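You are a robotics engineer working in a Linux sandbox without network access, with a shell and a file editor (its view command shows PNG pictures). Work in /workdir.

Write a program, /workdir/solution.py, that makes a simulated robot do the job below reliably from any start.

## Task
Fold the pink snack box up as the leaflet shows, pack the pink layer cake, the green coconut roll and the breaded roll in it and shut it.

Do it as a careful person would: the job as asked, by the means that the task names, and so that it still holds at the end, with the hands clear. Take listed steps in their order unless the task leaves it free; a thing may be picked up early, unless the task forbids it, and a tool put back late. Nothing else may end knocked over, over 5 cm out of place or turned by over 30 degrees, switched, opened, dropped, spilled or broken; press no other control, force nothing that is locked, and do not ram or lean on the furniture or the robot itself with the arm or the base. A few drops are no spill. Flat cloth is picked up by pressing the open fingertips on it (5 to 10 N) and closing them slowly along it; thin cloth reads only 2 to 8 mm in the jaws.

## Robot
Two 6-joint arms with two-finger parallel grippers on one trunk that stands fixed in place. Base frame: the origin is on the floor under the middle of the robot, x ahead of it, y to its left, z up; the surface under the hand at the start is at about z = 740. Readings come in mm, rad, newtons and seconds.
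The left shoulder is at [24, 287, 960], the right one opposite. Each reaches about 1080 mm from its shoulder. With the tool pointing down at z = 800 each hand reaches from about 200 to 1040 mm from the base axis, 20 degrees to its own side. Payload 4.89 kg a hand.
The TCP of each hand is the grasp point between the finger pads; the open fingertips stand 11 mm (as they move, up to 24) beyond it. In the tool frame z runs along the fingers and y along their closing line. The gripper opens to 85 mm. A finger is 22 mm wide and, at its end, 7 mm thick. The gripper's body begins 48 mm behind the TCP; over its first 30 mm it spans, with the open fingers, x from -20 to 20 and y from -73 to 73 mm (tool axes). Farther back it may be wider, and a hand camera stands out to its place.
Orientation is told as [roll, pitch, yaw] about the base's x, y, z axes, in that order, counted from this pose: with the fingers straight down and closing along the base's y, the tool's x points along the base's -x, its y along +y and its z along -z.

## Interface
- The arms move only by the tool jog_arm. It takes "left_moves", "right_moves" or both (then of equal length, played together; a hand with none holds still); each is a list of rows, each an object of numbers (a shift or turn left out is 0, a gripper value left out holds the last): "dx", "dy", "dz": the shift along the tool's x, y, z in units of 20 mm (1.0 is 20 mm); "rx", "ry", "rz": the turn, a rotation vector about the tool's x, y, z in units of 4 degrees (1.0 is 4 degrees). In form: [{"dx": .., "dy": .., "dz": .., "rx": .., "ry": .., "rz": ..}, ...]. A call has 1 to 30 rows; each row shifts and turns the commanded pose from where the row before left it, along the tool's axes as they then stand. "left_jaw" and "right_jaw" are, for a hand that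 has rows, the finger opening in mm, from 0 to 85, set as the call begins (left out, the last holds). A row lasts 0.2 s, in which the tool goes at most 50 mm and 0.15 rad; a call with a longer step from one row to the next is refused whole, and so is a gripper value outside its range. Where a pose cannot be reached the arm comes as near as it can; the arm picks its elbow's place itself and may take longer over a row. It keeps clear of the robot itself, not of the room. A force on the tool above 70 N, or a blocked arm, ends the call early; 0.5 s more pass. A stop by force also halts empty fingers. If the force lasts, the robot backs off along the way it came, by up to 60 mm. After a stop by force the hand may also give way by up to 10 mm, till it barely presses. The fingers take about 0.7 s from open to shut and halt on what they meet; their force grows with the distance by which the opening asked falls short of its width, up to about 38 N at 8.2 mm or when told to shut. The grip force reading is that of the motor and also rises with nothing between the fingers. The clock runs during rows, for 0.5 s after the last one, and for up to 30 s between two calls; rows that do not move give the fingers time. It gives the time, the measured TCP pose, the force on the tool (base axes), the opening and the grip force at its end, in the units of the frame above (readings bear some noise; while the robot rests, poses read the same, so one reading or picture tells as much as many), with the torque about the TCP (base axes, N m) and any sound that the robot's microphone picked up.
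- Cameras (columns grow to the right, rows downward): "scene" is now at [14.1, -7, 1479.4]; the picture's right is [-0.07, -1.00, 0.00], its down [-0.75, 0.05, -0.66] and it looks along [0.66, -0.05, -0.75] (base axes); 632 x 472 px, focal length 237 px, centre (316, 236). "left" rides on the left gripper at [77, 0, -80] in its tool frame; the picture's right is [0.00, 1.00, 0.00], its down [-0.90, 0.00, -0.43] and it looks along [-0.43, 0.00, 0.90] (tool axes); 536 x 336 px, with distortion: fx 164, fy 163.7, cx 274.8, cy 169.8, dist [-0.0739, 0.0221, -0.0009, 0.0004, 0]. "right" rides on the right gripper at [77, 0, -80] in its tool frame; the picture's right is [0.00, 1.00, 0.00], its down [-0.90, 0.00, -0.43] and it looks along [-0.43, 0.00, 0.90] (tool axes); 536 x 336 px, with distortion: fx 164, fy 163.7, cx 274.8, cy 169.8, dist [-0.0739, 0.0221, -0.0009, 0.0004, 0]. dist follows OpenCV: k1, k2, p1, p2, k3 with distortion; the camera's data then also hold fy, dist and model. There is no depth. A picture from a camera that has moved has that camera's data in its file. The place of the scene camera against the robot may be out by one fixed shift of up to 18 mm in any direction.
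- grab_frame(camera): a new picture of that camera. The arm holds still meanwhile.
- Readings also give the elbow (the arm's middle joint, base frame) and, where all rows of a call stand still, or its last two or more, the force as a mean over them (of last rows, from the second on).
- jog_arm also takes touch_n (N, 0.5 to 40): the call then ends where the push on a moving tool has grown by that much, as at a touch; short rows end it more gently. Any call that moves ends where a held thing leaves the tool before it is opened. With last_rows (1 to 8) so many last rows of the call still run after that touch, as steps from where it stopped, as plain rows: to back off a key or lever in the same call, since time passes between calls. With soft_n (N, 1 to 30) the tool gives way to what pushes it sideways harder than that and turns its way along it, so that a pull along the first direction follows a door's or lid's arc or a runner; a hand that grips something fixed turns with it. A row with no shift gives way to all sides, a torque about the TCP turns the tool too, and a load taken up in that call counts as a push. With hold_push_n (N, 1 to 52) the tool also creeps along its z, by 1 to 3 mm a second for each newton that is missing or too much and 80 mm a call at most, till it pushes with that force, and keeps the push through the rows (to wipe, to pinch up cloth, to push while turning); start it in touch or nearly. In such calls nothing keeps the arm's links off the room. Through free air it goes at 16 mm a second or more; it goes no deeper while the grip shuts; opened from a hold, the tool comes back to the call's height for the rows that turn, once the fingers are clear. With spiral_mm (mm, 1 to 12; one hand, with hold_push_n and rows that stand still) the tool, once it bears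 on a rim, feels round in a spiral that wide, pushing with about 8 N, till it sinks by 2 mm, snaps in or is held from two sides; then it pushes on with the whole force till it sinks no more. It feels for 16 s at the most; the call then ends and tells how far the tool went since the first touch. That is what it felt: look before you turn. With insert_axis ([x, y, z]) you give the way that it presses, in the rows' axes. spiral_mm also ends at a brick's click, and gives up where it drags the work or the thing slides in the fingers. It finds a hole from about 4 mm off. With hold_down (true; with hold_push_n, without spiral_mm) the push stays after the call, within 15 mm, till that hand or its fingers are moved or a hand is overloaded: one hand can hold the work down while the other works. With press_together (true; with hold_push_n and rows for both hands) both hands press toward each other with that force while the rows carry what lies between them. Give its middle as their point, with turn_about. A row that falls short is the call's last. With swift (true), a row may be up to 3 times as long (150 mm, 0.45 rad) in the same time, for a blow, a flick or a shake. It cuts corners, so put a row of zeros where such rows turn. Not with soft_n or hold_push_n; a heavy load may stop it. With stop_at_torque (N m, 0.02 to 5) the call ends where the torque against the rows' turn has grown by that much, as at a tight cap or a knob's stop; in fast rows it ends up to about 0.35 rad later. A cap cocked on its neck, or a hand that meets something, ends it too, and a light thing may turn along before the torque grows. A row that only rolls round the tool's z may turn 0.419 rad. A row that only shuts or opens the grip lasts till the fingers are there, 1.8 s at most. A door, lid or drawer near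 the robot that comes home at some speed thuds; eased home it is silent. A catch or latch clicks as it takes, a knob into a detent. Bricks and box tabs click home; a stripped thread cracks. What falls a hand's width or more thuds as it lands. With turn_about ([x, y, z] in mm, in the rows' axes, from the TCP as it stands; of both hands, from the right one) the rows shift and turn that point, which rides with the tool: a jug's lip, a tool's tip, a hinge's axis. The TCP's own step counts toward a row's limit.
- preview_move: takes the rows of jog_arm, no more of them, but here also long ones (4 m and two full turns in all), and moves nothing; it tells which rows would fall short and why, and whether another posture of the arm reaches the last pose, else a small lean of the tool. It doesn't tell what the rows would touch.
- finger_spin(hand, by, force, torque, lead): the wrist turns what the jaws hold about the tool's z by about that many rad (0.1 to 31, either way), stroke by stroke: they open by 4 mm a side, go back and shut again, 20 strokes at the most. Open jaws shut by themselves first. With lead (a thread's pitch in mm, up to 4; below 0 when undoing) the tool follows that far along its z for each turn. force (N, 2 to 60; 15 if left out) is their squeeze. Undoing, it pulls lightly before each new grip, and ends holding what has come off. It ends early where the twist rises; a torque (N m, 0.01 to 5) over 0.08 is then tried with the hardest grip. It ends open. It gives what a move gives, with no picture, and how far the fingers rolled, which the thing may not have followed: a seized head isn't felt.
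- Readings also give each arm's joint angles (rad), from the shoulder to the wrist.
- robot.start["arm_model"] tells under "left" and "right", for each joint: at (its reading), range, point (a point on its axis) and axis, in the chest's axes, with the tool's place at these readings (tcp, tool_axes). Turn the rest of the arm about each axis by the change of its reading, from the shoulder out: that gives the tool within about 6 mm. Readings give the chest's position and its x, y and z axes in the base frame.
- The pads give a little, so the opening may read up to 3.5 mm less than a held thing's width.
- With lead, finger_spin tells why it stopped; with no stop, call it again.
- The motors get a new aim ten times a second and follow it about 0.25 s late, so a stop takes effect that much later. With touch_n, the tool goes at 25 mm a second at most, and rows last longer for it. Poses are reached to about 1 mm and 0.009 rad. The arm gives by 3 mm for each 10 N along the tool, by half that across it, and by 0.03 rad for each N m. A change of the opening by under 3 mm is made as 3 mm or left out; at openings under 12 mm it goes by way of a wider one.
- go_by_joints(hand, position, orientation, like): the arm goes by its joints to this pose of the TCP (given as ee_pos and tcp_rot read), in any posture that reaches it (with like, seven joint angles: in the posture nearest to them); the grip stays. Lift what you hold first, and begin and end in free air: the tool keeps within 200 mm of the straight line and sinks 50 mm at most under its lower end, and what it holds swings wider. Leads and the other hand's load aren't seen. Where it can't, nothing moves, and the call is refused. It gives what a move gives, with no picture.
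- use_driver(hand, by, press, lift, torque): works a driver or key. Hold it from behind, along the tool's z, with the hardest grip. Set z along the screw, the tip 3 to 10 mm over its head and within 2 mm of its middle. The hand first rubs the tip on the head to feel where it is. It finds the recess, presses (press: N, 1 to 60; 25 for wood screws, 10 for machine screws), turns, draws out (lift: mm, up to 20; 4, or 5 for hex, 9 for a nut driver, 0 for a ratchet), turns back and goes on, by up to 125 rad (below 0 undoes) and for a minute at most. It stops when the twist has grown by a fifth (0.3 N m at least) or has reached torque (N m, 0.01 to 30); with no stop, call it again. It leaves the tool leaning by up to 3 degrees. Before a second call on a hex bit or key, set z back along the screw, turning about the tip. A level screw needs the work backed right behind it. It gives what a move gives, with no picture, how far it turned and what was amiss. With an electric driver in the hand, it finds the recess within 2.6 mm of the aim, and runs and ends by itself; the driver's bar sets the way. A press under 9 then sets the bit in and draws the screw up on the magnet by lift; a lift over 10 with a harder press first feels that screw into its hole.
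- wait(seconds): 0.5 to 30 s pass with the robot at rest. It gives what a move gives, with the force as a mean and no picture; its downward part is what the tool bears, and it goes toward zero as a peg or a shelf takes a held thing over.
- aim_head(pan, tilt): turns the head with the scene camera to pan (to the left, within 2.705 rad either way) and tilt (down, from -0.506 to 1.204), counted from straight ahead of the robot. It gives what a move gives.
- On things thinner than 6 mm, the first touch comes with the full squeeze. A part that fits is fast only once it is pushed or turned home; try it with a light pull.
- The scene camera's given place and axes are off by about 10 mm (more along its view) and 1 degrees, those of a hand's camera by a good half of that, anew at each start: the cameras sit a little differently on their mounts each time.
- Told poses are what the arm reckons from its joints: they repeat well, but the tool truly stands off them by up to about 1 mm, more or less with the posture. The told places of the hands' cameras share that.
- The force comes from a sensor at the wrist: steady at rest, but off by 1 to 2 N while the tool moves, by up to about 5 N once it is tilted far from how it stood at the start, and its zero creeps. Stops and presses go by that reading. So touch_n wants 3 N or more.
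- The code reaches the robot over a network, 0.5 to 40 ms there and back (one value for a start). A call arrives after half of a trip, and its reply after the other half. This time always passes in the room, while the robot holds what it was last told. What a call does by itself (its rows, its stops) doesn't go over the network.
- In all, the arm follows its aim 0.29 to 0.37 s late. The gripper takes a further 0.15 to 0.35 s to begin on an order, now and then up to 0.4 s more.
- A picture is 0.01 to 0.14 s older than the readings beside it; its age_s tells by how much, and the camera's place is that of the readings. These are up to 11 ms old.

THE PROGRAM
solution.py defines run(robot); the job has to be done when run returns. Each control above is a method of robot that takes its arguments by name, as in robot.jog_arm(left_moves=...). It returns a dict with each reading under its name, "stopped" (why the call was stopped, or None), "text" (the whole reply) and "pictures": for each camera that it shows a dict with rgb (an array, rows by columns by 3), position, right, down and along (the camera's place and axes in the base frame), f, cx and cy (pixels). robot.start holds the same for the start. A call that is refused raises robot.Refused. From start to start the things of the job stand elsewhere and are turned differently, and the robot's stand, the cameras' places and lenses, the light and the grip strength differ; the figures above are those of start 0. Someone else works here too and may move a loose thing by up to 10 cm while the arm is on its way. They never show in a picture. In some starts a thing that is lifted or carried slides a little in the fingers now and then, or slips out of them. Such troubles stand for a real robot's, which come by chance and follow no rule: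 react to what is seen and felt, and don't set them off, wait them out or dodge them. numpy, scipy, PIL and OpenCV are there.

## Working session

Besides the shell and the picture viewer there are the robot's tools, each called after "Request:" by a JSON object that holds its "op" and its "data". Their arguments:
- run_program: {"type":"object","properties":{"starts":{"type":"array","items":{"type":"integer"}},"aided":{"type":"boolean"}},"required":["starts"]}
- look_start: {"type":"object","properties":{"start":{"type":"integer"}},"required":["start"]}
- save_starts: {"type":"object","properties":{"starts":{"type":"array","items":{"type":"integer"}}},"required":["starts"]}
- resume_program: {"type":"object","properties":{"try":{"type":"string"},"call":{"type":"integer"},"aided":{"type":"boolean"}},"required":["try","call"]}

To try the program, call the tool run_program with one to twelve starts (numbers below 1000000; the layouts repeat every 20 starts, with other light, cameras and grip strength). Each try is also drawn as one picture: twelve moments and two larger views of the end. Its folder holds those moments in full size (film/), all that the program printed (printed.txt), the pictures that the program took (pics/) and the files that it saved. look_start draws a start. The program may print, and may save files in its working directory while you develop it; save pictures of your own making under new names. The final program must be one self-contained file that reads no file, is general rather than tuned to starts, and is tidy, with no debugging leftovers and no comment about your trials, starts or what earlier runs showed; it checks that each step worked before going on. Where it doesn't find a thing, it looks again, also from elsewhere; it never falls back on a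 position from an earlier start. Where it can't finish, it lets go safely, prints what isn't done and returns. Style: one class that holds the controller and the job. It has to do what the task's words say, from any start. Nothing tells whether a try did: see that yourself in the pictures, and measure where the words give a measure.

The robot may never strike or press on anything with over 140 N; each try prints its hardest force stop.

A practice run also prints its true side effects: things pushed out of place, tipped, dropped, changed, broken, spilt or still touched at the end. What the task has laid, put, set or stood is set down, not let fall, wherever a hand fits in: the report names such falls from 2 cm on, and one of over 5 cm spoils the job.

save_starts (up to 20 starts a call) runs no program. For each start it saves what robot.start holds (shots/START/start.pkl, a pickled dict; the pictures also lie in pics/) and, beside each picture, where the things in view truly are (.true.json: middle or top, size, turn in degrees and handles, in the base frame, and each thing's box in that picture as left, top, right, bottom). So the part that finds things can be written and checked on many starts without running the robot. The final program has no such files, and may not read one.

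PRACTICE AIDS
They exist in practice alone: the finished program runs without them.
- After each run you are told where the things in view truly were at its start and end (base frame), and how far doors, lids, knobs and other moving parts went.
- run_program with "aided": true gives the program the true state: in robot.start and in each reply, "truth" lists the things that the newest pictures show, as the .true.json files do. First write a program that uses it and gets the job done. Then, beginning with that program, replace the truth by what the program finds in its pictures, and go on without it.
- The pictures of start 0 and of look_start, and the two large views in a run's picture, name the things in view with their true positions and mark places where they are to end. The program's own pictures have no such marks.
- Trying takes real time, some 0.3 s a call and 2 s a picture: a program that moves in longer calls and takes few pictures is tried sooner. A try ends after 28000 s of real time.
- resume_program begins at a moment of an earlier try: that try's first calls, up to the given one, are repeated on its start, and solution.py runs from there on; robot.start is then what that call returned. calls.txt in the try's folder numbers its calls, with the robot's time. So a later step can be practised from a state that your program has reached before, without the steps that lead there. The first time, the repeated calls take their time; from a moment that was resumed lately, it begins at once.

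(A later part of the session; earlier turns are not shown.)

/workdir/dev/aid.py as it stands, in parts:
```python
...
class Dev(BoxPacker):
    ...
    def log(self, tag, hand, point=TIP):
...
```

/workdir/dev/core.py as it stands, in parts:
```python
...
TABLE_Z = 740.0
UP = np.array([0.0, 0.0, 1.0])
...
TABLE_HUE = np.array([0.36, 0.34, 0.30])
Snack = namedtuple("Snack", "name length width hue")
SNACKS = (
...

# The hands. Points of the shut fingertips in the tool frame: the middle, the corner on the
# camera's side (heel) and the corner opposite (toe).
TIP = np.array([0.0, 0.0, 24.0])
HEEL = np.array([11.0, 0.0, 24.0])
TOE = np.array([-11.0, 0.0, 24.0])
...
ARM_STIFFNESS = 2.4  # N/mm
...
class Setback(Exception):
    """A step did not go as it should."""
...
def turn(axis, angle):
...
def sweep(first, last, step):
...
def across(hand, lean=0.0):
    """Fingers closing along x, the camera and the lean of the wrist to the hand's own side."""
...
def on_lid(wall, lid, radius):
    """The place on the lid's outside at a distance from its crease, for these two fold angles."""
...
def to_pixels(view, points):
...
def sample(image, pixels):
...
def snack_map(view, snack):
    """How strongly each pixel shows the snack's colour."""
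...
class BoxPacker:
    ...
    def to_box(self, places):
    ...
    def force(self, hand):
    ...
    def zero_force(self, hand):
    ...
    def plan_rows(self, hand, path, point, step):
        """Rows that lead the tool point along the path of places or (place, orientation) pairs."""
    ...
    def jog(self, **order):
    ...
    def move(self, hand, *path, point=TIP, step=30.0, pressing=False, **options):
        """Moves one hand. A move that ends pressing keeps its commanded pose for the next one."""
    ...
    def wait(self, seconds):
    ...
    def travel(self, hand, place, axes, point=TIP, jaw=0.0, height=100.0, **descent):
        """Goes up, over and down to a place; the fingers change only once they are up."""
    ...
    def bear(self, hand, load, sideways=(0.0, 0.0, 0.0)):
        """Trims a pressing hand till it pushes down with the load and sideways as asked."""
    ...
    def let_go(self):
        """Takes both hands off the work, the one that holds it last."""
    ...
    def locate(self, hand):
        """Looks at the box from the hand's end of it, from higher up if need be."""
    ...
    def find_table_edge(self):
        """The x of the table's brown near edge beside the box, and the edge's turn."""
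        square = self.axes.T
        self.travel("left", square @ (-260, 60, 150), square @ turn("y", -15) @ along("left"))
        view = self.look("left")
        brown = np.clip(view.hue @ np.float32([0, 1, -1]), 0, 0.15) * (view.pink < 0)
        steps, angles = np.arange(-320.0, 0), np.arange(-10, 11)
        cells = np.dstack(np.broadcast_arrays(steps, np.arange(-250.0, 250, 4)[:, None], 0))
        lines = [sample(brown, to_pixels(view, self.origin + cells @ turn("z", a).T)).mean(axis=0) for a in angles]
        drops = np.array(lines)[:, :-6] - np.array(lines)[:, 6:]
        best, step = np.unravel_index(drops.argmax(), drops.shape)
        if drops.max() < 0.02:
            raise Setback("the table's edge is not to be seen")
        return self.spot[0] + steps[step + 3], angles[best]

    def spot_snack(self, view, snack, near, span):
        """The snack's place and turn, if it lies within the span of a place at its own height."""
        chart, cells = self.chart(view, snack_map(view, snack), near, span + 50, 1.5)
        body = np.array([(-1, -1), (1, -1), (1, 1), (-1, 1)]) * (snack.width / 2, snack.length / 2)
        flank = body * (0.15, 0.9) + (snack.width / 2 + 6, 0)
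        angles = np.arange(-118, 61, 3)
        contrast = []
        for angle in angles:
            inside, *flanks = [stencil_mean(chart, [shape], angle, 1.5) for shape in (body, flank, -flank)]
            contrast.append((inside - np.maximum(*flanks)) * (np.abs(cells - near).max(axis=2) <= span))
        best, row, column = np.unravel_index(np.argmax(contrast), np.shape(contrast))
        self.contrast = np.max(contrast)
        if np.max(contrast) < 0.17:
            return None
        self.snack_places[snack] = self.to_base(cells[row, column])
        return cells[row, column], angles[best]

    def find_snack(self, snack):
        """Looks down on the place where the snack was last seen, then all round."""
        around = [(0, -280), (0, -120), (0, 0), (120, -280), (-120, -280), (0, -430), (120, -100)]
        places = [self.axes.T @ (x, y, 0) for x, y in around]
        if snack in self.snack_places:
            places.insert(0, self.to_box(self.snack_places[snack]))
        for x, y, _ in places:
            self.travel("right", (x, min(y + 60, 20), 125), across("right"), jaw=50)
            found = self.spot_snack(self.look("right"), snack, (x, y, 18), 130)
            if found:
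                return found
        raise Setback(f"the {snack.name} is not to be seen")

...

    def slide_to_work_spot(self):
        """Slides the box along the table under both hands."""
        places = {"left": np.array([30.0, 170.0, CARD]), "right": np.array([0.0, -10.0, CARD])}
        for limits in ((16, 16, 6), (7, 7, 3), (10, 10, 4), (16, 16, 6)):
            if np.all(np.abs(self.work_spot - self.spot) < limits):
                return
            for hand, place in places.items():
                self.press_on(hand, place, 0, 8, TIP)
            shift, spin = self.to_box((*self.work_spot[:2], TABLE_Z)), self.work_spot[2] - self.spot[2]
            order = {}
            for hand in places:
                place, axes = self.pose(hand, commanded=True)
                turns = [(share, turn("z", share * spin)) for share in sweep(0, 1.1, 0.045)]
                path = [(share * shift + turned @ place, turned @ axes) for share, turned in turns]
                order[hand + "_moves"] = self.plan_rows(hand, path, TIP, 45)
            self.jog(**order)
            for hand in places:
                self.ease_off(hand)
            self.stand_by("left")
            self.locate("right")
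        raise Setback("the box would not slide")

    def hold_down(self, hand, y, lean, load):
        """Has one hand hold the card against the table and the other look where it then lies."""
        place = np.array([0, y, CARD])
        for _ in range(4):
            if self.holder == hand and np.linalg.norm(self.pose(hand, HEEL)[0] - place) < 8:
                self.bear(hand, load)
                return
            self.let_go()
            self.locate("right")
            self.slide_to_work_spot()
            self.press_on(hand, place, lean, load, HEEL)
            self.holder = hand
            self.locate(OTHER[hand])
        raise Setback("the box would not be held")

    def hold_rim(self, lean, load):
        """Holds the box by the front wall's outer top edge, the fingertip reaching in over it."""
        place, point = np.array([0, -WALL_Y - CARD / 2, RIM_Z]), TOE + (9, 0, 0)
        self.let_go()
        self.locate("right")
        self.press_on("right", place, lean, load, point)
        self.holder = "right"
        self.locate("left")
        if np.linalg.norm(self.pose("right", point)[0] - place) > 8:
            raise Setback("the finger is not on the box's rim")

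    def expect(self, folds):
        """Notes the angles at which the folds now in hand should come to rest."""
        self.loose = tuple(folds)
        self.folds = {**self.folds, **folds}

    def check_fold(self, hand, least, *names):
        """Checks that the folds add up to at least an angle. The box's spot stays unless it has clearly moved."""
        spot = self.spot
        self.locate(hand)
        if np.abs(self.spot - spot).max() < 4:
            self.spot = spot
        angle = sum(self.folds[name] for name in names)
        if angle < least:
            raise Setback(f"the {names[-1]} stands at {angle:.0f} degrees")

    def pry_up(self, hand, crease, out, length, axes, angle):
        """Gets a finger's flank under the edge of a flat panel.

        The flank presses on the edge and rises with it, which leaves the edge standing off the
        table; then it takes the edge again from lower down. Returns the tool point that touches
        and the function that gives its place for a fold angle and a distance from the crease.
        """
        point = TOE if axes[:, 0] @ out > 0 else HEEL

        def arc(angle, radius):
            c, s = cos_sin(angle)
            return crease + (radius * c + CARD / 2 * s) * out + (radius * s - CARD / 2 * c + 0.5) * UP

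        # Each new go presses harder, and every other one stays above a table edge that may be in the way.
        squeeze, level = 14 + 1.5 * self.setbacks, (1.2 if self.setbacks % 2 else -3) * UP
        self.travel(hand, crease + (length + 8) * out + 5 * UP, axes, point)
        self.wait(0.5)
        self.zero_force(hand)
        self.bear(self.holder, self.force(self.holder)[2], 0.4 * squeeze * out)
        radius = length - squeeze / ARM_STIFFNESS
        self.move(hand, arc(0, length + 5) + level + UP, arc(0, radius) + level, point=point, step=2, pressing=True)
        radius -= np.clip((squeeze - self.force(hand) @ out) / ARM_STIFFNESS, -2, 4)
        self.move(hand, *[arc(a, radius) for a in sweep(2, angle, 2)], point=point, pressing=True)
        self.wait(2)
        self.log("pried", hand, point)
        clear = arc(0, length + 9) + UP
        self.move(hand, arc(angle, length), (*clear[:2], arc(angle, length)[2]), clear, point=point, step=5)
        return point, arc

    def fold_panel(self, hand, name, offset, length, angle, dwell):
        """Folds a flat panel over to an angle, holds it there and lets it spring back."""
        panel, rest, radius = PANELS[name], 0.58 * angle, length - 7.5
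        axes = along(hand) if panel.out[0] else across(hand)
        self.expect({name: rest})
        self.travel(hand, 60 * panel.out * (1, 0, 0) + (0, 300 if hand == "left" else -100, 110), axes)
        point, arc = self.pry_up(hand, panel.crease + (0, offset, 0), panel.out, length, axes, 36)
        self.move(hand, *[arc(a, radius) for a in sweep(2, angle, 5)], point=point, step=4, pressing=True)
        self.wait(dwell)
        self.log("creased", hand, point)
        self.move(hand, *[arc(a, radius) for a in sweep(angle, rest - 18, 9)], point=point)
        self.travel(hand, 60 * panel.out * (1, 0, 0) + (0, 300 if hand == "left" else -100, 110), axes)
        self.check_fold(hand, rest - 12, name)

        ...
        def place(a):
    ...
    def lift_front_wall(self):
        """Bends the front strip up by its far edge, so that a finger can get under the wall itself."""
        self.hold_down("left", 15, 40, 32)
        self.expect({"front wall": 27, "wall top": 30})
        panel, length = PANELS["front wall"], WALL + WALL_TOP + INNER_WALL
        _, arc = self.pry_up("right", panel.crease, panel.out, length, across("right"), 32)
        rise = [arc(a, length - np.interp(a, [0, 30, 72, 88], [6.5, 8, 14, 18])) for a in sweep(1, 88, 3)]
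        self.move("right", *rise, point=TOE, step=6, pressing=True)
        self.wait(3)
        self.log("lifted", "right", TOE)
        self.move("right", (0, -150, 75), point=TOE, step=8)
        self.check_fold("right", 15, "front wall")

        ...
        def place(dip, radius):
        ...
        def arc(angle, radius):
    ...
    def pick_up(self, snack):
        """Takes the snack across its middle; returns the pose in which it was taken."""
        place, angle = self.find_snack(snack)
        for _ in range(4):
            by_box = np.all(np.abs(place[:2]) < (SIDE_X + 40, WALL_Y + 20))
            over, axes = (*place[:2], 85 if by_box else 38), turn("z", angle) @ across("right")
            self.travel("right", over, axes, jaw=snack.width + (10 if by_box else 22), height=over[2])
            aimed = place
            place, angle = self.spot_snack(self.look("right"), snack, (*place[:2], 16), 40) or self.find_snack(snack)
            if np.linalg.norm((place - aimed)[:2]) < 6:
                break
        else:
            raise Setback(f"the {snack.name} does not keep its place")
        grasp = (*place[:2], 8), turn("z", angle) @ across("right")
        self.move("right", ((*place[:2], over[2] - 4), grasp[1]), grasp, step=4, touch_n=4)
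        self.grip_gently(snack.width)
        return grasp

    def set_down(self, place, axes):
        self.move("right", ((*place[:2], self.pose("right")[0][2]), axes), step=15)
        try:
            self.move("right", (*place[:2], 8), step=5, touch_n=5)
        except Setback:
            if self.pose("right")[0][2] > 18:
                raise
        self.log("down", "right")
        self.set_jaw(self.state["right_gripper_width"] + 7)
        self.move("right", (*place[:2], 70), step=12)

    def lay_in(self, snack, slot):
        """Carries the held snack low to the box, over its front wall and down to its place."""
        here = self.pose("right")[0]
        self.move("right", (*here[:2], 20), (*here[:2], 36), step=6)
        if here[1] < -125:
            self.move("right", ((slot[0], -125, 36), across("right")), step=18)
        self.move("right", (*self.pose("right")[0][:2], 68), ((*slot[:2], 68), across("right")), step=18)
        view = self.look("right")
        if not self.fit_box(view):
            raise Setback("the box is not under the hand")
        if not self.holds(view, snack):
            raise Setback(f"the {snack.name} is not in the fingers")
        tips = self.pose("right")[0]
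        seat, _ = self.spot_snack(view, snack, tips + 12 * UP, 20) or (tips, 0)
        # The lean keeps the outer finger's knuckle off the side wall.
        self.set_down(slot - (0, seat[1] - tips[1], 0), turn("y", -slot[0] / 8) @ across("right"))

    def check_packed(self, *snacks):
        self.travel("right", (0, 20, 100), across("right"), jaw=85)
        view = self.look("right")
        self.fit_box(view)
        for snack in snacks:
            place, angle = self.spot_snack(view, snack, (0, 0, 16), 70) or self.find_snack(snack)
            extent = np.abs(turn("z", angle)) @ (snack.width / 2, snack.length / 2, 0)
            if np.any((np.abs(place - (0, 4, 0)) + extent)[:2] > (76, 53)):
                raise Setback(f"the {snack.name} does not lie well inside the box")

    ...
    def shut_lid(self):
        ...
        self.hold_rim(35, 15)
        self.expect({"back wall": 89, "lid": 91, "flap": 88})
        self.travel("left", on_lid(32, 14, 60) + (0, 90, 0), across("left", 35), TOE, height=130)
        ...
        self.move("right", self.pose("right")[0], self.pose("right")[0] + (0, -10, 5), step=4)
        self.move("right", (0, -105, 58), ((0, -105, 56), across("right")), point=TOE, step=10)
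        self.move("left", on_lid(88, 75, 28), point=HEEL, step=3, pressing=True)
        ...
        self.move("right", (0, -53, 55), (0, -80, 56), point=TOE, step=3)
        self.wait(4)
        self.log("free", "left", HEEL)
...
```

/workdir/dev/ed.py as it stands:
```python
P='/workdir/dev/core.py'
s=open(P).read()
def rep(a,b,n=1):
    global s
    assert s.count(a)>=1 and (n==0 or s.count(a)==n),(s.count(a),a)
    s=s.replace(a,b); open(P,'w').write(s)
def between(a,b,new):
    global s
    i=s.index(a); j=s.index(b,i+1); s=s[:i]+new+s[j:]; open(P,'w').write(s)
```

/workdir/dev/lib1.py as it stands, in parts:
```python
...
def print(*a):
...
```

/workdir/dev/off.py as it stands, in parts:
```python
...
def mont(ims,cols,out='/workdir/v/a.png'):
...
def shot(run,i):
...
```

Request:
{"op": "run_program", "data": {"starts": [5,14], "aided": true}}

```text
start 5: the program ran to its end; ended at 712 s after 405 calls; force stops 0; side effects: none; picture: runs/058_start5/film.png
truly, at the start (base frame, mm): pink snack box middle [655.0, 16.0, 741.0], turned 29.0 degrees; pink layer cake middle [562.0, -246.0, 754.0], turned -98.0 degrees; pink snack box inside top [654.0, 17.0, 743.0], turned 29.0 degrees; green coconut roll middle [636.0, -251.0, 755.0], turned -94.0 degrees; breaded roll middle [711.0, -256.0, 755.0], turned -90.0 degrees; pink snack box left back ear middle [513.0, 42.0, 741.0], turned to 0.0 degrees (shut 90.0, open 0.0); pink snack box back wall middle [611.0, 96.0, 741.0], turned to -0.0 degrees (shut 90.0, open 0.0); pink snack box left lid wing middle [480.0, 126.0, 741.0], turned to 0.0 degrees (shut 90.0, open 0.0); pink snack box lid middle [569.0, 172.0, 741.0], turned to -0.0 degrees (shut 90.0, open 0.0); pink snack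 box left side middle [557.0, -38.0, 741.0], turned to -0.0 degrees (shut 90.0, open 0.0); square bamboo tray middle [638.0, -480.0, 751.0], turned -90.0 degrees; pink snack box lid flap middle [530.0, 244.0, 741.0], turned to 0.0 degrees (shut 90.0, open 0.0); pink snack box right back ear middle [709.0, 149.0, 741.0], turned to 0.0 degrees (shut 90.0, open 0.0); pink snack box right lid wing middle [656.0, 223.0, 741.0], turned to 0.0 degrees (shut 90.0, open 0.0); steel cake dish middle [636.0, -251.0, 744.0], turned -94.0 degrees; pink snack box right side middle [753.0, 69.0, 741.0], turned to -0.0 degrees (shut 90.0, open 0.0)
truly, at the end (base frame, mm): pink snack box middle [597.0, 22.0, 742.0], turned 6.0 degrees; pink layer cake middle [562.0, -246.0, 754.0], turned -98.0 degrees; pink snack box inside top [597.0, 23.0, 743.0], turned 6.0 degrees; green coconut roll middle [636.0, -251.0, 755.0], turned -94.0 degrees; breaded roll middle [711.0, -256.0, 755.0], turned -90.0 degrees; pink snack box inner wall middle [613.0, -126.0, 742.0], turned to -0.0 degrees (shut 90.0, open 0.0); pink snack box wall top middle [610.0, -98.0, 742.0], turned to -0.0 degrees (shut 90.0, open 0.0); pink snack box front wall middle [607.0, -70.0, 742.0], turned to 0.0 degrees (shut 90.0, open 0.0); steel cake dish middle [636.0, -251.0, 744.0], turned -94.0 degrees; pink snack box lid flap middle [569.0, 280.0, 742.0], turned to 0.0 degrees (shut 90.0, open 0.0); pink snack box right front ear middle [718.0, -58.0, 742.0], turned to 0.0 degrees (shut 90.0, open 0.0); pink snack box left front ear middle [496.0, -83.0, 742.0], turned to 0.0 degrees (shut 90.0, open 0.0); pink snack box lid middle [578.0, 199.0, 742.0], turned to -0.0 degrees (shut 90.0, open 0.0); pink snack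 box right lid wing middle [677.0, 213.0, 742.0], turned to 0.0 degrees (shut 90.0, open 0.0); pink snack box left lid wing middle [477.0, 191.0, 742.0], turned to 0.0 degrees (shut 90.0, open 0.0); pink snack box right side middle [708.0, 34.0, 742.0], turned to 0.0 degrees (shut 90.0, open 0.0)
truly, parts that move: pink snack box left back ear turns from 90 (shut) to 0 (open) degrees: 0 at the start, 0 to 0 on the way, 0 at the end; pink snack box back wall turns from 90 (shut) to 0 (open) degrees: -0 at the start, -0 to -0 on the way, 0 at the end; pink snack box left lid wing turns from 90 (shut) to 0 (open) degrees: 0 at the start, 0 to 0 on the way, 0 at the end; pink snack box lid turns from 90 (shut) to 0 (open) degrees: -0 at the start, -0 to -0 on the way, -0 at the end; pink snack box left side turns from 90 (shut) to 0 (open) degrees: -0 at the start, -0 to -0 on the way, 0 at the end; pink snack box lid flap turns from 90 (shut) to 0 (open) degrees: 0 at the start, 0 to 0 on the way, 0 at the end; pink snack box right back ear turns from 90 (shut) to 0 (open) degrees: 0 at the start, 0 to 0 on the way, 0 at the end; pink snack box right lid wing turns from 90 (shut) to 0 (open) degrees: 0 at the start, 0 to 0 on the way, 0 at the end
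Not done: folding the box, packing it, shutting it (the box would not slide).

start 14: the program ran to its end; ended at 930 s after 466 calls; force stops 0; side effects: none; picture: runs/058_start14/film.png
truly, at the start (base frame, mm): pink snack box middle [707.0, -29.0, 741.0], turned -7.0 degrees; pink layer cake middle [616.0, -296.0, 754.0], turned -104.0 degrees; pink snack box inside top [708.0, -28.0, 743.0], turned -7.0 degrees; green coconut roll middle [690.0, -309.0, 755.0], turned -100.0 degrees; breaded roll middle [764.0, -322.0, 755.0], turned -96.0 degrees; pink snack box left back ear middle [608.0, 75.0, 741.0], turned to 0.0 degrees (shut 90.0, open 0.0); pink snack box left lid wing middle [629.0, 163.0, 741.0], turned to 0.0 degrees (shut 90.0, open 0.0); square bamboo tray middle [688.0, -580.0, 751.0], turned -90.0 degrees; pink snack box left side middle [597.0, -16.0, 741.0], turned to -0.0 degrees (shut 90.0, open 0.0); pink snack box back wall middle [718.0, 62.0, 741.0], turned to -0.0 degrees (shut 90.0, open 0.0); pink snack box lid middle [729.0, 148.0, 741.0], turned to -0.0 degrees (shut 90.0, open 0.0); pink snack box left front ear middle [586.0, -108.0, 741.0], turned to -0.0 degrees (shut 90.0, open 0.0); pink snack box lid flap middle [738.0, 229.0, 741.0], turned to 0.0 degrees (shut 90.0, open 0.0); sambal pot middle [615.0, -760.0, 753.0], turned -90.0 degrees; steel cake dish middle [690.0, -309.0, 744.0], turned -100.0 degrees; pink snack box front wall middle [697.0, -120.0, 741.0], turned to -0.0 degrees (shut 90.0, open 0.0)
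truly, at the end (base frame, mm): pink snack box wall top middle [636.0, -97.0, 791.0], turned to 93.2 degrees (shut 90.0, open 0.0); pink snack box lid flap middle [636.0, -88.0, 768.0], turned to 86.1 degrees (shut 90.0, open 0.0); pink snack box front wall middle [636.0, -100.0, 767.0], turned to 89.4 degrees (shut 90.0, open 0.0); pink snack box inner wall middle [636.0, -93.0, 766.0], turned to 86.0 degrees (shut 90.0, open 0.0); pink snack box lid middle [637.0, -26.0, 790.0], turned to 93.6 degrees (shut 90.0, open 0.0); pink snack box right side middle [723.0, -34.0, 767.0], turned to 89.8 degrees (shut 90.0, open 0.0); pink snack box left side middle [550.0, -33.0, 767.0], turned to 89.8 degrees (shut 90.0, open 0.0); pink snack box back wall middle [637.0, 35.0, 767.0], turned to 87.6 degrees (shut 90.0, open 0.0); steel cake dish middle [690.0, -309.0, 744.0], turned -100.0 degrees; leaflet middle [974.0, -60.0, 873.0], turned -90.0 degrees
truly, parts that move: pink snack box left back ear turns from 90 (shut) to 0 (open) degrees: 0 at the start, -37.9 to 163.2 on the way, 91.9 at the end; pink snack box left lid wing turns from 90 (shut) to 0 (open) degrees: 0 at the start, -0.2 to 158.8 on the way, 93.4 at the end; pink snack box left side turns from 90 (shut) to 0 (open) degrees: -0 at the start, -1.4 to 149 on the way, 89.8 at the end; pink snack box back wall turns from 90 (shut) to 0 (open) degrees: -0 at the start, -0.5 to 90.7 on the way, 87.6 at the end; pink snack box lid turns from 90 (shut) to 0 (open) degrees: -0 at the start, -0 to 93.6 on the way, 93.6 at the end; pink snack box left front ear turns from 90 (shut) to 0 (open) degrees: -0 at the start, -37.9 to 153.2 on the way, 89.6 at the end; pink snack box lid flap turns from 90 (shut) to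 0 (open) degrees: 0 at the start, 0 to 111.3 on the way, 86.1 at the end; pink snack box front wall turns from 90 (shut) to 0 (open) degrees: -0 at the start, -0 to 90.5 on the way, 89.4 at the end
The box is folded, packed and shut.
```

```bash
cd /workdir; for i in 2 1; do dev/pr $i | sed '/== raise_back/,$d' | grep "SETB\|FAIL\|TEXT\|cal\|edge\|snack\|runs"; dev/pr $i 150 | sed -n '/== raise_back/,$p' | head -70; done
```

```text
/workdir/runs/058_start14
0 == survey call 0
18 cal left err 1,0.2,0.2 mount -2.1,4.7,-1.1,0.1,-0.7,-0.1 bal 0.98,0.95,0.94
22 edge 6 528,0
38 cal right err 0.5,0,0.1 mount 1.6,2.9,3.7,-0.6,-0.2,0.4 bal 1.31,1.36,1.40
41 snack 11 pink -61,-273,-7 true -59,-276,14,-7 c1.19
44 snack 12 green 17,-279,-4 true 17,-280,15,-3 c0.56
45 snack 13 bread 91,-284,-1 true 92,-284,15,1 c1.05
45 == fold_side far call 30
147 == fold_side near call 80
196 == fold_front_ear near call 99
223 == fold_front_ear far call 110
250 == lift_front_wall call 119
287 == roll_front_wall call 134
332 TEXT ['heard: click, click']
353 == lock_front_wall call 172
353 == fold_back_ear near call 172
398 == fold_back_ear far call 195
420 == fold_wing near call 203
494 == fold_wing far call 237
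543 == fold_flap call 256
580 SETBACK fold_flap the flap stands at 53 degrees
643 == lift_lid call 309
683 == raise_back_wall call 331
709 . up -0.8,11.1,132.5 L -2,2,0 R 0,-2,22 BW=91 FLA=64 (636,-33,0)
720 fit 39 l err 0.4,3.5,-0.3 BW 50/47 LID 15
727 == pack pink layer cake -48.0 call 346
728 fit 40 r err 0.3,0.9,-0.5
731 snack 41 pink -18,-263,-13 true -18,-264,14,-13 c1.02
734 snack 42 pink -17,-260,-13 true -18,-264,14,-13 c1.05
745 grip 31 31.1 [0.4, 1.8, 1.2, 1.1]
751 fit 43 r err 0.2,-0.3,-0.5
751 between pads 0.68
751 snack 43 pink -47,6,-4 true -48,3,74,-1 c0.71
756 . down -48.3,6.2,7.7 L -1,1,-1 R -2,-0,2 BW=46
762 fit 44 r err 0.2,0,-0.4
762 snack 44 pink -50,6,2 true -47,2,13,0 c0.75
762 == pack green coconut roll 0.0 call 371
766 fit 45 r err 0.3,-1.5,-0.3
769 snack 46 green 56,-274,-13 true 55,-274,15,-10 c0.54
772 snack 47 green 56,-272,-7 true 55,-274,15,-10 c0.50
780 grip 29 29.2 [1.2, 1.1, 0.8, 0.8]
787 fit 48 r err 0.1,-0.6,-0.4
787 between pads 0.52
787 snack 48 green 2,-1,-1 true -0,2,74,0 c0.48
792 . down -1,9.8,8.4 L -1,-0,-0 R -0,-1,1 LID=18
797 fit 49 r err 0.1,0,-0.4
797 snack 49 green -2,8,-1 true -1,7,14,-1 c0.61
797 == pack breaded roll 48.0 call 395
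800 fit 50 r err 0.5,0.7,-0.5
803 snack 51 bread 129,-288,-7 true 130,-289,15,-5 c1.08
806 snack 52 bread 129,-288,-7 true 130,-289,15,-5 c1.00
814 grip 31 31.1 [0.4, 1.8, 0.3, 0.6]
821 fit 53 r err 0.1,-0.1,-0.5
821 between pads 0.71
821 snack 53 bread 49,2,-4 true 49,5,73,0 c0.71
826 TEXT ["stopped in row 13 (right hand): the force on the tool changed by as much as was asked; the commanded pose now lies on the row's line, as fa
826 . down 48.3,8.1,10.3 L -1,1,-1 R -1,-1,0 
831 fit 54 r err 0.1,0.3,-0.4
831 snack 54 bread 48,9,-1 true 48,7,14,0 c0.75
831 == check_packed pink layer cake green coconut roll breaded roll call 419
834 fit 55 r err 0.3,-0.2,-0.4
834 snack 55 pink -51,4,2 true -48,2,13,1 c0.81
834 snack 55 green -2,8,-1 true -1,7,14,-1 c0.58
834 snack 55 bread 48,9,-1 true 48,8,14,0 c0.76
834 == shut_lid call 421
842 fit 56 r err 0.2,1,-0.4
854 fit 57 l err 1.1,4.2,-0.2
868 . swung 0.4,29.3,81.8 L -2,2,4 R -1,-2,12 BW=91 LID=48
874 . low 0.6,43.3,62.8 L -2,1,6 R -2,-0,0 LID=60
878 . push -0.9,-53,55.2 L -4,5,11 R -2,-3,1 LID=55 FLA=108
882 . shut 0.7,44,61.1 L -5,3,22 R -3,-3,9 LID=63 FLA=111 (637,-33,0)
890 . free 0.8,43.9,53.6 L -2,1,5 R -2,0,1 BW=89 LID=88 FLA=91
894 fit 58 r err -0.3,1,-0.6 BW 85/88 LID 91/90 FLA 88/90
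910 . press 0,-25.7,50.8 L -1,-1,1 R -2,0,-0 LID=94 FLA=86
930 fit 59 r err -0.4,-1.4,-0.9 BW 88 LID 91/94 FLA 88/86
/workdir/runs/058_start5
0 == survey call 0
19 cal left err 0.3,-1.1,-0.3 mount -2.7,-1.6,-3.3,0.3,-0.1,0.8 bal 0.97,0.92,0.85
23 edge 6 477,0
37 cal right err 0.7,-0.7,-0.3 mount 0.4,-3.9,14.4,0.1,-0.1,0.3 bal 1.03,1.01,0.98
41 snack 11 pink -208,-181,-34 true -208,-184,14,-37 c0.91
42 snack 12 green -143,-226,-37 true -145,-224,15,-33 c0.50
44 snack 13 bread -82,-265,-28 true -82,-265,15,-29 c0.92
44 == fold_side far call 31
176 SETBACK fold_side the box would not slide
307 SETBACK fold_side the box would not slide
437 SETBACK fold_side the box would not slide
571 SETBACK fold_side the box would not slide
708 SETBACK fold_side the box would not slide
```

```bash
cd /workdir; dev/pr 1 | sed -n 9,24p;  awk '$2>50 && $2<115' runs/058_start5/all.txt | sed 's/  */ /g'; dev/pr 2 | sed -n '/== fold_side far/,+6p;/== fold_flap/,+12p'
```

```text
44 == fold_side far call 31
50 fit 14 r err 0.5,-0.5,-0.3
82 fit 15 r err 1.1,-0.2,0.0
83 fit 16 r err 0.7,0.4,0.1
114 fit 17 r err 1.1,-0.3,-0.3
144 fit 18 r err 0,-0.8,0.2
176 fit 19 r err 0.9,-0.3,-0.2
176 SETBACK fold_side the box would not slide
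182 fit 20 r err 1,-0.2,-0.2
214 fit 21 r err 0.3,-0.2,0.0
245 fit 22 r err 1.1,-1,-0.1
275 fit 23 r err 0.5,-1,-0.1
307 fit 24 r err 1,-0.9,0.1
307 SETBACK fold_side the box would not slide
313 fit 25 r err 1.1,-0.7,0.1
345 fit 26 r err 0.5,-0.9,-0.3
37 52.0 l [ 28.9 169.6 99.8] e[-1.1 -0.4 -0.2] f[0. 0.1 0.3] r [ -0.2 -70.7 125.2] e[0. 0. 0.] f[ 0. -0.1 -1. ] 0.0 16.4
38 56.3 l [ 30. 169.9 7. ] e[ 0. -0.1 0. ] f[0. 0. 0.6] r [ -0.1 -70.5 125.3] e[0. 0. 0.] f[ 0. -0.1 -1. ] 0.0 16.5
39 57.5 l [ 30.2 170.1 3.1] e[0.2 0.1 2.1] f[-0.6 1. 4.4] r [ -0.2 -70.4 125.4] e[0. 0. 0.] f[-0.1 -0.3 -1.2] 0.0 16.7
40 58.4 l [ 30.2 170.1 3. ] e[ 0.4 -0.2 3.3] f[-1.1 1.4 6.8] r [ -0.2 -70.4 125.4] e[0. 0. 0.] f[-0.1 -0.3 -1. ] 0.0 16.6
41 59.6 l [ 30.2 170.2 3. ] e[ 0.4 -0.1 3.3] f[-1.2 0.4 6.5] r [ -0.1 -10. 99.8] e[-0.1 0. -0.2] f[ 0.2 -0.5 0.9] 0.0 16.8
42 63.9 l [ 30.2 170.2 3. ] e[ 0.4 -0.1 3.3] f[-1. 1.6 6.6] r [-0.9 -9.3 6.3] e[-0.9 0.7 -0.7] f[0.3 0.2 0.8] 0.0 16.4
43 64.9 l [ 30.2 170.2 3. ] e[ 0.4 -0.1 3.3] f[-0.9 1.3 6.4] r [ 0.6 -10.2 3. ] e[ 0.6 -0.2 2. ] f[-1.8 -0. 3.8] 0.0 11.0
44 65.8 l [ 30.2 170.2 3. ] e[ 0.4 -0.1 3.3] f[-0.8 1.4 6.7] r [ 0.6 -10.2 2.9] e[ 1.3 -0.1 3.4] f[-2.4 -0.3 5.4] 0.0 12.0
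45 66.6 l [ 30.2 170.2 3. ] e[ 0.4 -0.1 3.3] f[-1.1 1.4 6.6] r [ 0.6 -10.2 2.9] e[ 2.1 -0.1 4.3] f[1.8 0.2 6.8] 0.0 11.5
46 72.4 l [ 47.9 176.6 3. ] e[0. 1.1 3.3] f[-2.4 2.8 6.7] r [-71. 37.3 3.1] e[ 2.2 -0.8 4.5] f[ 2.2 -2.9 6. ] 0.0 10.7
47 73.7 l [ 48.6 176.6 11.2] e[ 0.7 -0. 0.2] f[ 0.5 0.2 -0.9] r [-71.3 37.5 2.9] e[ 2. -0.6 4.3] f[ 1.6 -2.6 6.5] 0.0 11.2
48 75.1 l [ 48.6 176.6 11.2] e[0. 0. 0.] f[ 0.2 0.2 -0.7] r [-70.8 37. 11.4] e[ 0.5 -0.5 0.5] f[-0.6 -0.6 -1.1] 0.0 16.6
49 76.9 l [ 48.2 176.9 170.2] e[-0.4 0.3 0.2] f[ 0.4 0. -0.8] r [-70.8 37. 11.3] e[0. 0. 0.] f[-0.2 -0.7 -0.9] 0.0 16.8
50 78.5 l [ 0.1 290.3 169.1] e[ 0.1 0.3 -0.9] f[ 0.5 -0.3 -0.6] r [-70.6 37.2 11.3] e[0. 0. 0.] f[-0.7 -0.3 -0.9] 0.0 16.6
51 80.0 l [ -0.2 290.3 169.4] e[0. 0. 0.] f[ 0.3 -0.1 -0.5] r [-70.4 37. 124.9] e[ 0.2 -0.2 -0.1] f[-0.6 -0.3 -0.9] 0.0 16.3
52 81.6 l [ -0.3 290.5 169.8] e[0. 0. 0.] f[-0.1 0.2 -0.1] r [ -0.1 -69.8 125.1] e[-0.1 0.2 0.1] f[-0.9 -0.3 -2. ] 0.0 15.9
54 83.0 l [-37.3 270.3 169.6] e[0. 0. 0.] f[ 0.1 0.3 -0.2] r [ 0.1 -70.5 124.6] e[ 0.1 -0.5 -0.4] f[ 0.4 -1.1 -2.1] 0.0 16.4
56 84.9 l [ 29.9 170.6 99.4] e[-0.1 0.6 -0.6] f[ 0.1 0.2 -0.1] r [ 0.1 -71. 124.8] e[0. 0. 0.] f[ 0.5 -0.8 -1.9] 0.0 16.9
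57 89.3 l [ 31.3 169.5 7.1] e[ 1.3 -0.5 0.1] f[ 0.2 -0.1 -0.2] r [ 0.3 -70.9 124.7] e[0. 0. 0.] f[ 0.3 -0.5 -1.9] 0.0 16.8
58 90.5 l [ 30.2 169.9 3.3] e[ 0.2 -0.1 2.3] f[ 1.3 -0.7 3.8] r [ 0.1 -70.9 124.7] e[0. 0. 0.] f[ 0.3 -0.6 -1.9] 0.0 16.2
59 91.3 l [ 30.3 169.8 3.2] e[-0.1 0.1 3.7] f[-1.7 1. 7.2] r [ 0.1 -70.8 124.8] e[0. 0. 0.] f[ 0.3 -0.3 -1.9] 0.0 16.7
60 92.5 l [ 30.3 169.8 3.2] e[-0.1 0.1 3.7] f[-1.6 0.2 6.4] r [ 0.1 -10.4 99.4] e[ 0.1 -0.4 -0.6] f[ 0.1 -0.9 -0.1] 0.0 16.8
61 96.9 l [ 30.3 169.8 3.2] e[-0.1 0.1 3.7] f[-1.3 0.8 7. ] r [ 0.2 -9.7 7.7] e[0.2 0.3 0.7] f[-0.7 -0.4 0.4] 0.0 16.8
62 98.1 l [ 30.3 169.8 3.2] e[-0.1 0.1 3.7] f[-1. 0.9 6.5] r [ 0.1 -9.6 3. ] e[0.1 0.4 2. ] f[-1.3 -0.6 5.1] 0.0 10.7
63 98.9 l [ 30.3 169.8 3.2] e[-0.1 0.1 3.7] f[-1. 0.5 6.7] r [ 0.1 -9.6 2.9] e[0.6 0.6 2.9] f[-0.6 1.6 7.4] 0.0 11.7
64 104.8 l [ 36.4 169.9 3.1] e[-0.5 0.7 3.6] f[-2.5 1.5 7.1] r [-41.7 4.7 2.9] e[ 2.5 -0.8 2.9] f[ 4.9 -1.4 7.1] 0.0 10.8
65 106.0 l [ 36. 169.8 11. ] e[-0.4 -0.1 -0.1] f[ 0.2 0.1 -0.6] r [-42.2 4.8 2.8] e[ 1.9 -0.6 2.8] f[ 3.4 -1.3 7.3] 0.0 11.4
66 107.2 l [ 36.1 169.6 11. ] e[0. 0. 0.] f[ 0.3 0.1 -0.6] r [-42.5 4.8 10.1] e[-0.3 -0. -0.7] f[ 0. -0.3 -1.4] 0.0 16.8
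67 109.0 l [ 35.5 170.5 170.3] e[-0.6 0.9 0.3] f[ 0.2 0.1 -0.9] r [-42.5 4.9 10. ] e[0. 0. 0.] f[ 0.4 0.1 -1.6] 0.0 16.0
68 110.7 l [ 0.4 289.7 169.7] e[ 0.4 -0.3 -0.3] f[-0.2 0.1 -0.4] r [-42.5 4.9 10. ] e[0. 0. 0.] f[ 0.8 -0.5 -0.8] 0.0 16.8
69 112.1 l [ 0.5 289.7 169.6] e[0. 0. 0.] f[ 0. 0.1 -0.2] r [-42.6 5.2 125.5] e[-0.1 0.3 0.5] f[ 0.6 -0.3 -1.5] 0.0 16.1
70 113.5 l [ 0.5 289.7 169.6] e[0. 0. 0.] f[-0. -0.1 -0.2] r [ -0.1 -70.9 125.6] e[-0.1 -0.9 0.6] f[ 0.4 0.1 -2. ] 0.0 16.9
45 == fold_side far call 30
51 fit 14 r err 0.9,0.3,0.0
83 fit 15 r err 0,0.8,-0.3
84 fit 16 r err 0.1,0.6,-0.3
97 fit 17 r err 0.3,0.4,-0.3
116 . pried 123.8,-12.1,24.8 L -5,1,33 R 0,0,0 FS=8 (636,-34,0)
136 . creased 51.7,-11.5,25.1 L -5,1,32 R 6,-1,8 FS=147 FFE=-28 FBE=-28
543 == fold_flap call 256
561 . pried 0.2,272,21.3 L -1,1,-1 R -1,-6,34 FWG=95
572 . creased -0.1,226.1,40.5 L -4,-2,14 R 0,-6,33 FLA=110
580 fit 32 l err -0.2,0.6,-0.2 FLA 53/52
580 SETBACK fold_flap the flap stands at 53 degrees
593 fit 33 r err -0.2,-1.8,-0.3 FLA 53/52
607 fit 34 l err -0.2,0.2,-0.2 FLA 53/52
624 . pried 0.5,266.3,17.3 L -0,0,-1 R 1,-6,30 FLA=52
636 . creased 0.6,228.3,33.5 L 1,3,1 R 1,-6,31 FLA=111
643 fit 35 l err -0.2,0.4,-0.2 FLA 65/64
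643 == lift_lid call 309
654 fit 36 r err -0.1,1,-0.4 FLA 65/64
663 fit 37 l err -0.3,0.3,-0.2 FLA 65/64
```

View /workdir/runs/058_start14/film.png

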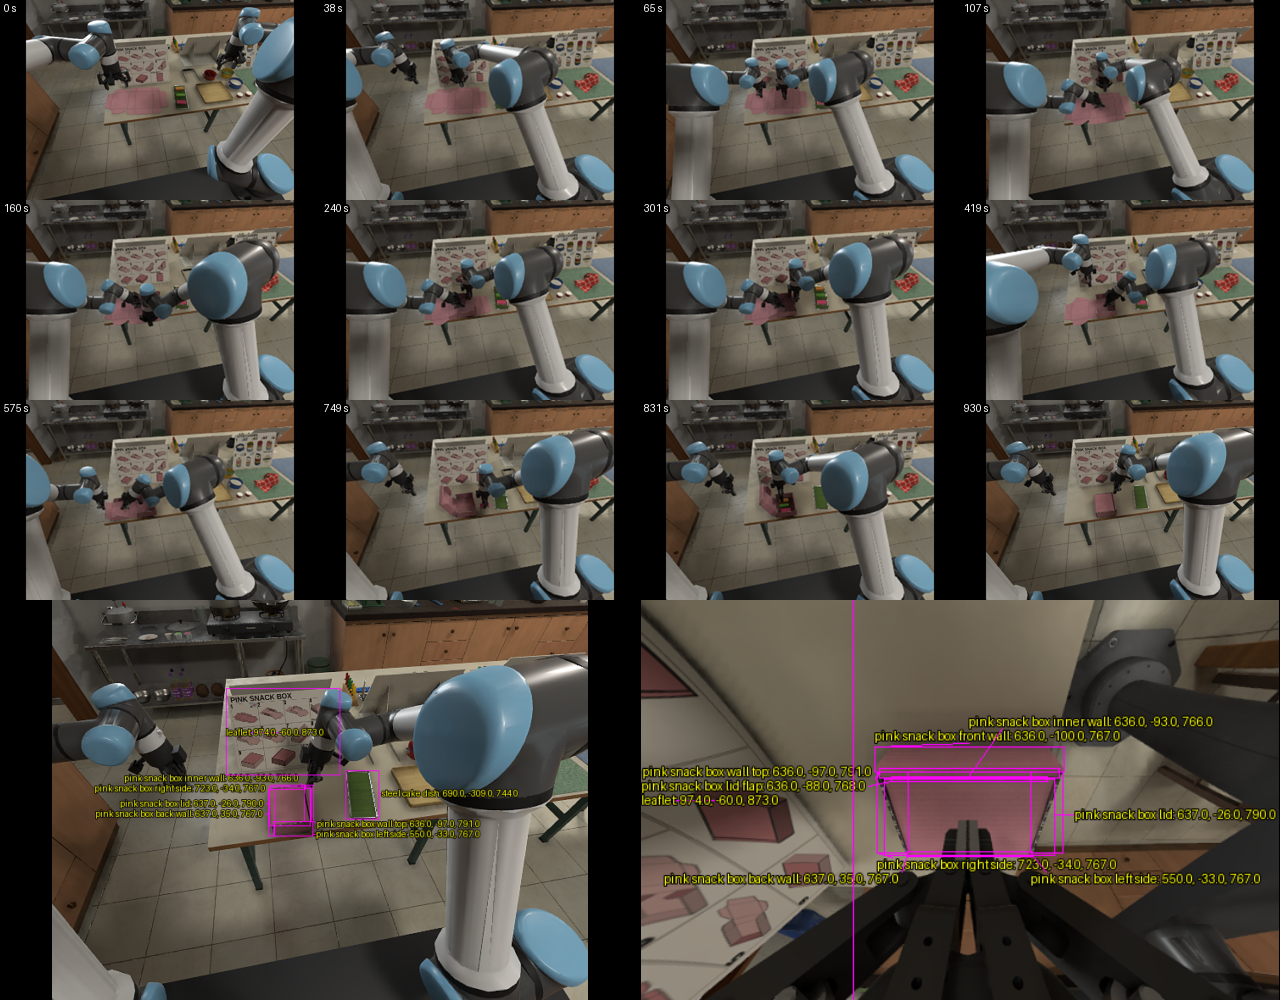

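```bash
cd /workdir; cat > /tmp/a.py <<'E'
import sys; sys.path.insert(0,'/workdir/dev')
from off import *
ims=[]
for run in ('058_start5','058_start14','057_start0','057_start7'):
    d,b,v=shot(run,6)
    X,Y=np.meshgrid(np.arange(400,600,.5),np.arange(-300,300,1.5)+b.spot[1])
    px=to_pixels(v,np.dstack([X,Y,X*0+740]))
    im=np.clip(sample(v.rgb,px),0,255).astype(np.uint8); im[:20,::20]=(0,255,255); im[:40,::100]=(0,255,255); ims.append(im)
    br=sample(np.clip(v.hue @ np.float32([0, 1, -1]), 0, 0.15) * (v.pink < 0),px).mean(0)
    print(run,(br[80:300:6]*1000).astype(int))
mont(ims,4)
E
python3 /tmp/a.py
```

```text
058_start5 [39 39 39 38 38 38 38 37 36 37 48 68 69 36 44 67 56 38 31 29 28 27 26 26 25 25 24 25 27 29 31 32 33 33 32 30 26]
058_start14 [38 37 38 37 37 39 37 37 37 37 36 36 36 35 36 35 35 35 35 34 34 33 33 32 31 31 34 55 88 79 36 41 96 71 47 42 41]
057_start0 [44 45 46 46 46 47 47 47 49 51 62 92 65 34 29 65 87 64 49 46 44 37 31 27 25 22 21 20 20 19 18 18 18 18 18 17 17]
057_start7 [ 38  38  38  38  37  37  37  37  36  39  57  90  80  37  34 100  78  49  42  42  43  43  43  43  42  40  36  29  25  24  23  20  19  19  18  18  18]
```

View /workdir/v/a.png

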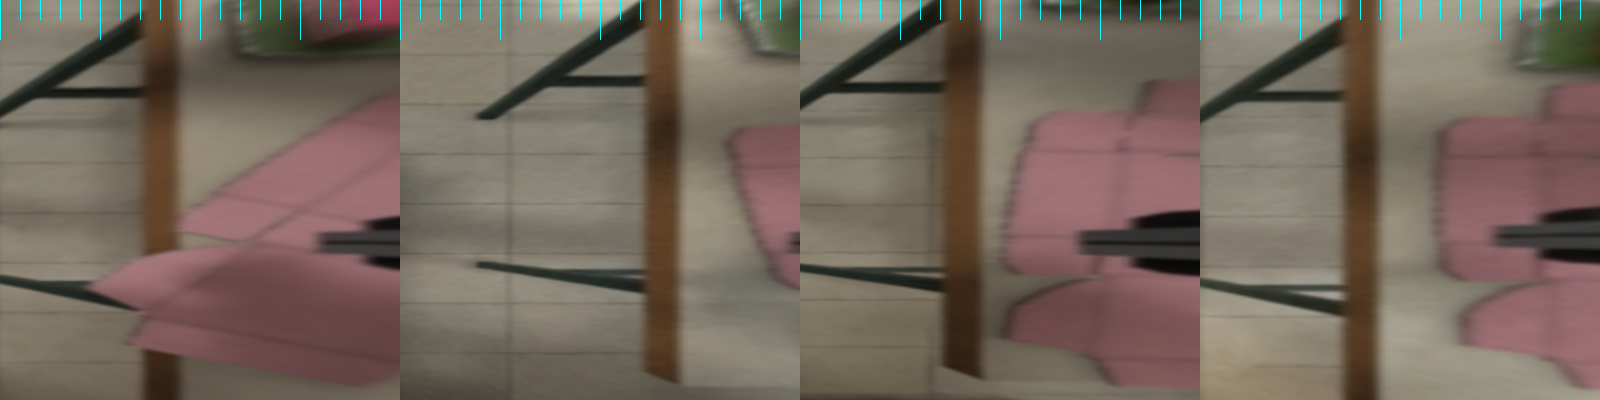

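```bash
cd /workdir/dev; python3 - <<'E'
from ed import *
rep(', 0, 0.15) * (view.pink < 0)',', 0, 0.15)')
between('Snack = namedtuple','# The hands.','''Snack = namedtuple("Snack", "name length width hue rise")  # its hue shows this far above its middle
SNACKS = (
    Snack("pink layer cake", 66, 32, (0.53, 0.20, 0.27), 8),
    Snack("green coconut roll", 72, 30, (0.31, 0.52, 0.17), 2),
    Snack("breaded roll", 70, 32, (0.51, 0.34, 0.15), 2),
)
SNACK_Z, GRIP_Z, CARRY_Z = 14.5, 8.0, 70.0  # heights of a lying snack's middle and of the fingertips

''')
rep('snack_map(view, snack), near, span + 50, 1.5)','snack_map(view, snack), near + snack.rise * UP, span + 50, 1.5)')
rep('(x, y, 18), 130)','(x, y, SNACK_Z), 130)')
rep('(*place[:2], 16), 40)','(*place[:2], SNACK_Z), 40)')
rep('(0, 0, 16), 70)','(0, 0, SNACK_Z), 70)')
rep('self.spot_snack(view, snack, tips + 12 * UP, 20)','self.spot_snack(view, snack, tips + (SNACK_Z - GRIP_Z) * UP, 20)')
rep('grasp = (*place[:2], 8)','grasp = (*place[:2], GRIP_Z)')
rep('self.move("right", (*place[:2], 8), step=5, touch_n=5)','self.move("right", (*place[:2], GRIP_Z + 1), step=4, touch_n=4)')
rep(', 68)',', CARRY_Z)',0)
between('    def slide_to_work_spot','    def hold_down','''    def slide_to_work_spot(self):
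        """Shifts the flat blank with a fingertip of each hand standing in two opposite notches of it."""
        for limits in ((10, 10, 4), (6, 6, 3), (10, 10, 4), (14, 14, 6)):
            self.locate("right")
            if np.all(np.abs(self.work_spot - self.spot) < limits):
                return
            shift, spin = self.to_box((*self.work_spot[:2], TABLE_Z)), self.work_spot[2] - self.spot[2]
            side = 1 if spin < 8 else -1
            notches = {"left": np.array([side * 121.5, 134, 0.6]), "right": np.array([side * -91.5, -136, 0.6])}
            order = {}
            for hand, notch in notches.items():
                self.travel(hand, notch + 6 * UP, across(hand), touch_n=8)
                self.move(hand, notch, step=2)
                self.log("notch", hand)
                turns = [(share, turn("z", share * spin)) for share in sweep(0, 1, 0.04)]
                path = [(share * shift + turned @ notch, turned @ across(hand)) for share, turned in turns]
                order[hand + "_moves"] = self.plan_rows(hand, path, TIP, 45)
            self.jog(**order, touch_n=12)
            self.log("slid", "left")
            self.let_go()
        raise Setback("the box would not slide")

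''')
rep('''            self.locate("right")
            self.slide_to_work_spot()
''','''            if any(self.folds.values()):
                self.locate("right")
            else:
                self.slide_to_work_spot()
''')
between('        self.holder = "right"\n        self.locate("left")','    def expect','''        self.holder = "right"
        if self.has_moved("left", 9):
            raise Setback("the finger is not on the box's rim")

    def has_moved(self, hand, margin):
        """Looks at the box again, and keeps its known spot unless it is out by more than the margin."""
        spot = self.spot
        self.locate(hand)
        moved = np.abs(self.spot - spot).max() > margin
        self.spot = self.spot if moved else spot
        return moved

''')
between('        """Checks that the folds add up','        angle = sum','''        """Checks that the folds add up to at least an angle."""
        self.has_moved(hand, 4)
''')
between('    def pry_up','        """Gets a finger','    def pry_up(self, hand, crease, out, length, axes, squeeze):\n')
between('        # Each new go presses harder','        return point, arc','''        clear = arc(0, length + 9) + 2 * UP
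        self.travel(hand, clear + 4 * UP, axes, point)
        self.wait(0.5)
        self.zero_force(hand)
        self.bear(self.holder, self.force(self.holder)[2], 0.4 * squeeze * out)
        for level in (-3, 1.6, -3, 2):  # every other go stays above the table, whose edge may be in the way
            radius = length - squeeze / ARM_STIFFNESS
            inward = [arc(0, distance) + level * UP for distance in (length + 5, radius)]
            self.move(hand, *inward, point=point, step=2, pressing=True)
            push = self.force(hand) @ out
            radius -= np.clip((squeeze - push) / ARM_STIFFNESS, -2, 4)
            self.move(hand, *[arc(a, radius) for a in sweep(2, 34, 2)], point=point, pressing=True)
            self.wait(1)
            self.log("pried %.0f" % push, hand, point)
            slipped = push > 4 and self.force(hand) @ out < 2.5
            self.move(hand, arc(34, length), (*clear[:2], arc(34, length)[2]), clear, point=point, step=5)
            if not slipped:
                break
            squeeze += 2
''')
rep('panel.out, length, axes, 36)','panel.out, length, axes, 17)')
rep('across("right"), 32)','across("right"), 14)')
between('        self.move("right", (0, -105, 58)','        self.wait(4)','''        self.move("right", (0, -105, 63), ((0, -105, 62), across("right", 18)), point=TOE, step=10)
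        self.move("left", on_lid(88, 72, 28), point=HEEL, step=3, pressing=True)
        self.log("low", "left", HEEL)
        self.move("right", (0, -52, 62), (0, -52, 55), point=TOE, step=3, pressing=True)
        self.log("push", "right", TOE)
        self.move("left", *[on_lid(85, lid, 28) for lid in (80, 88, 96)], point=HEEL, step=1, pressing=True)
        self.log("shut", "left", HEEL)
        self.move("right", (0, -52, 61), (0, -80, 62), point=TOE, step=3)
''')
E
cd ..; dev/full
```

```text
(no output)
```

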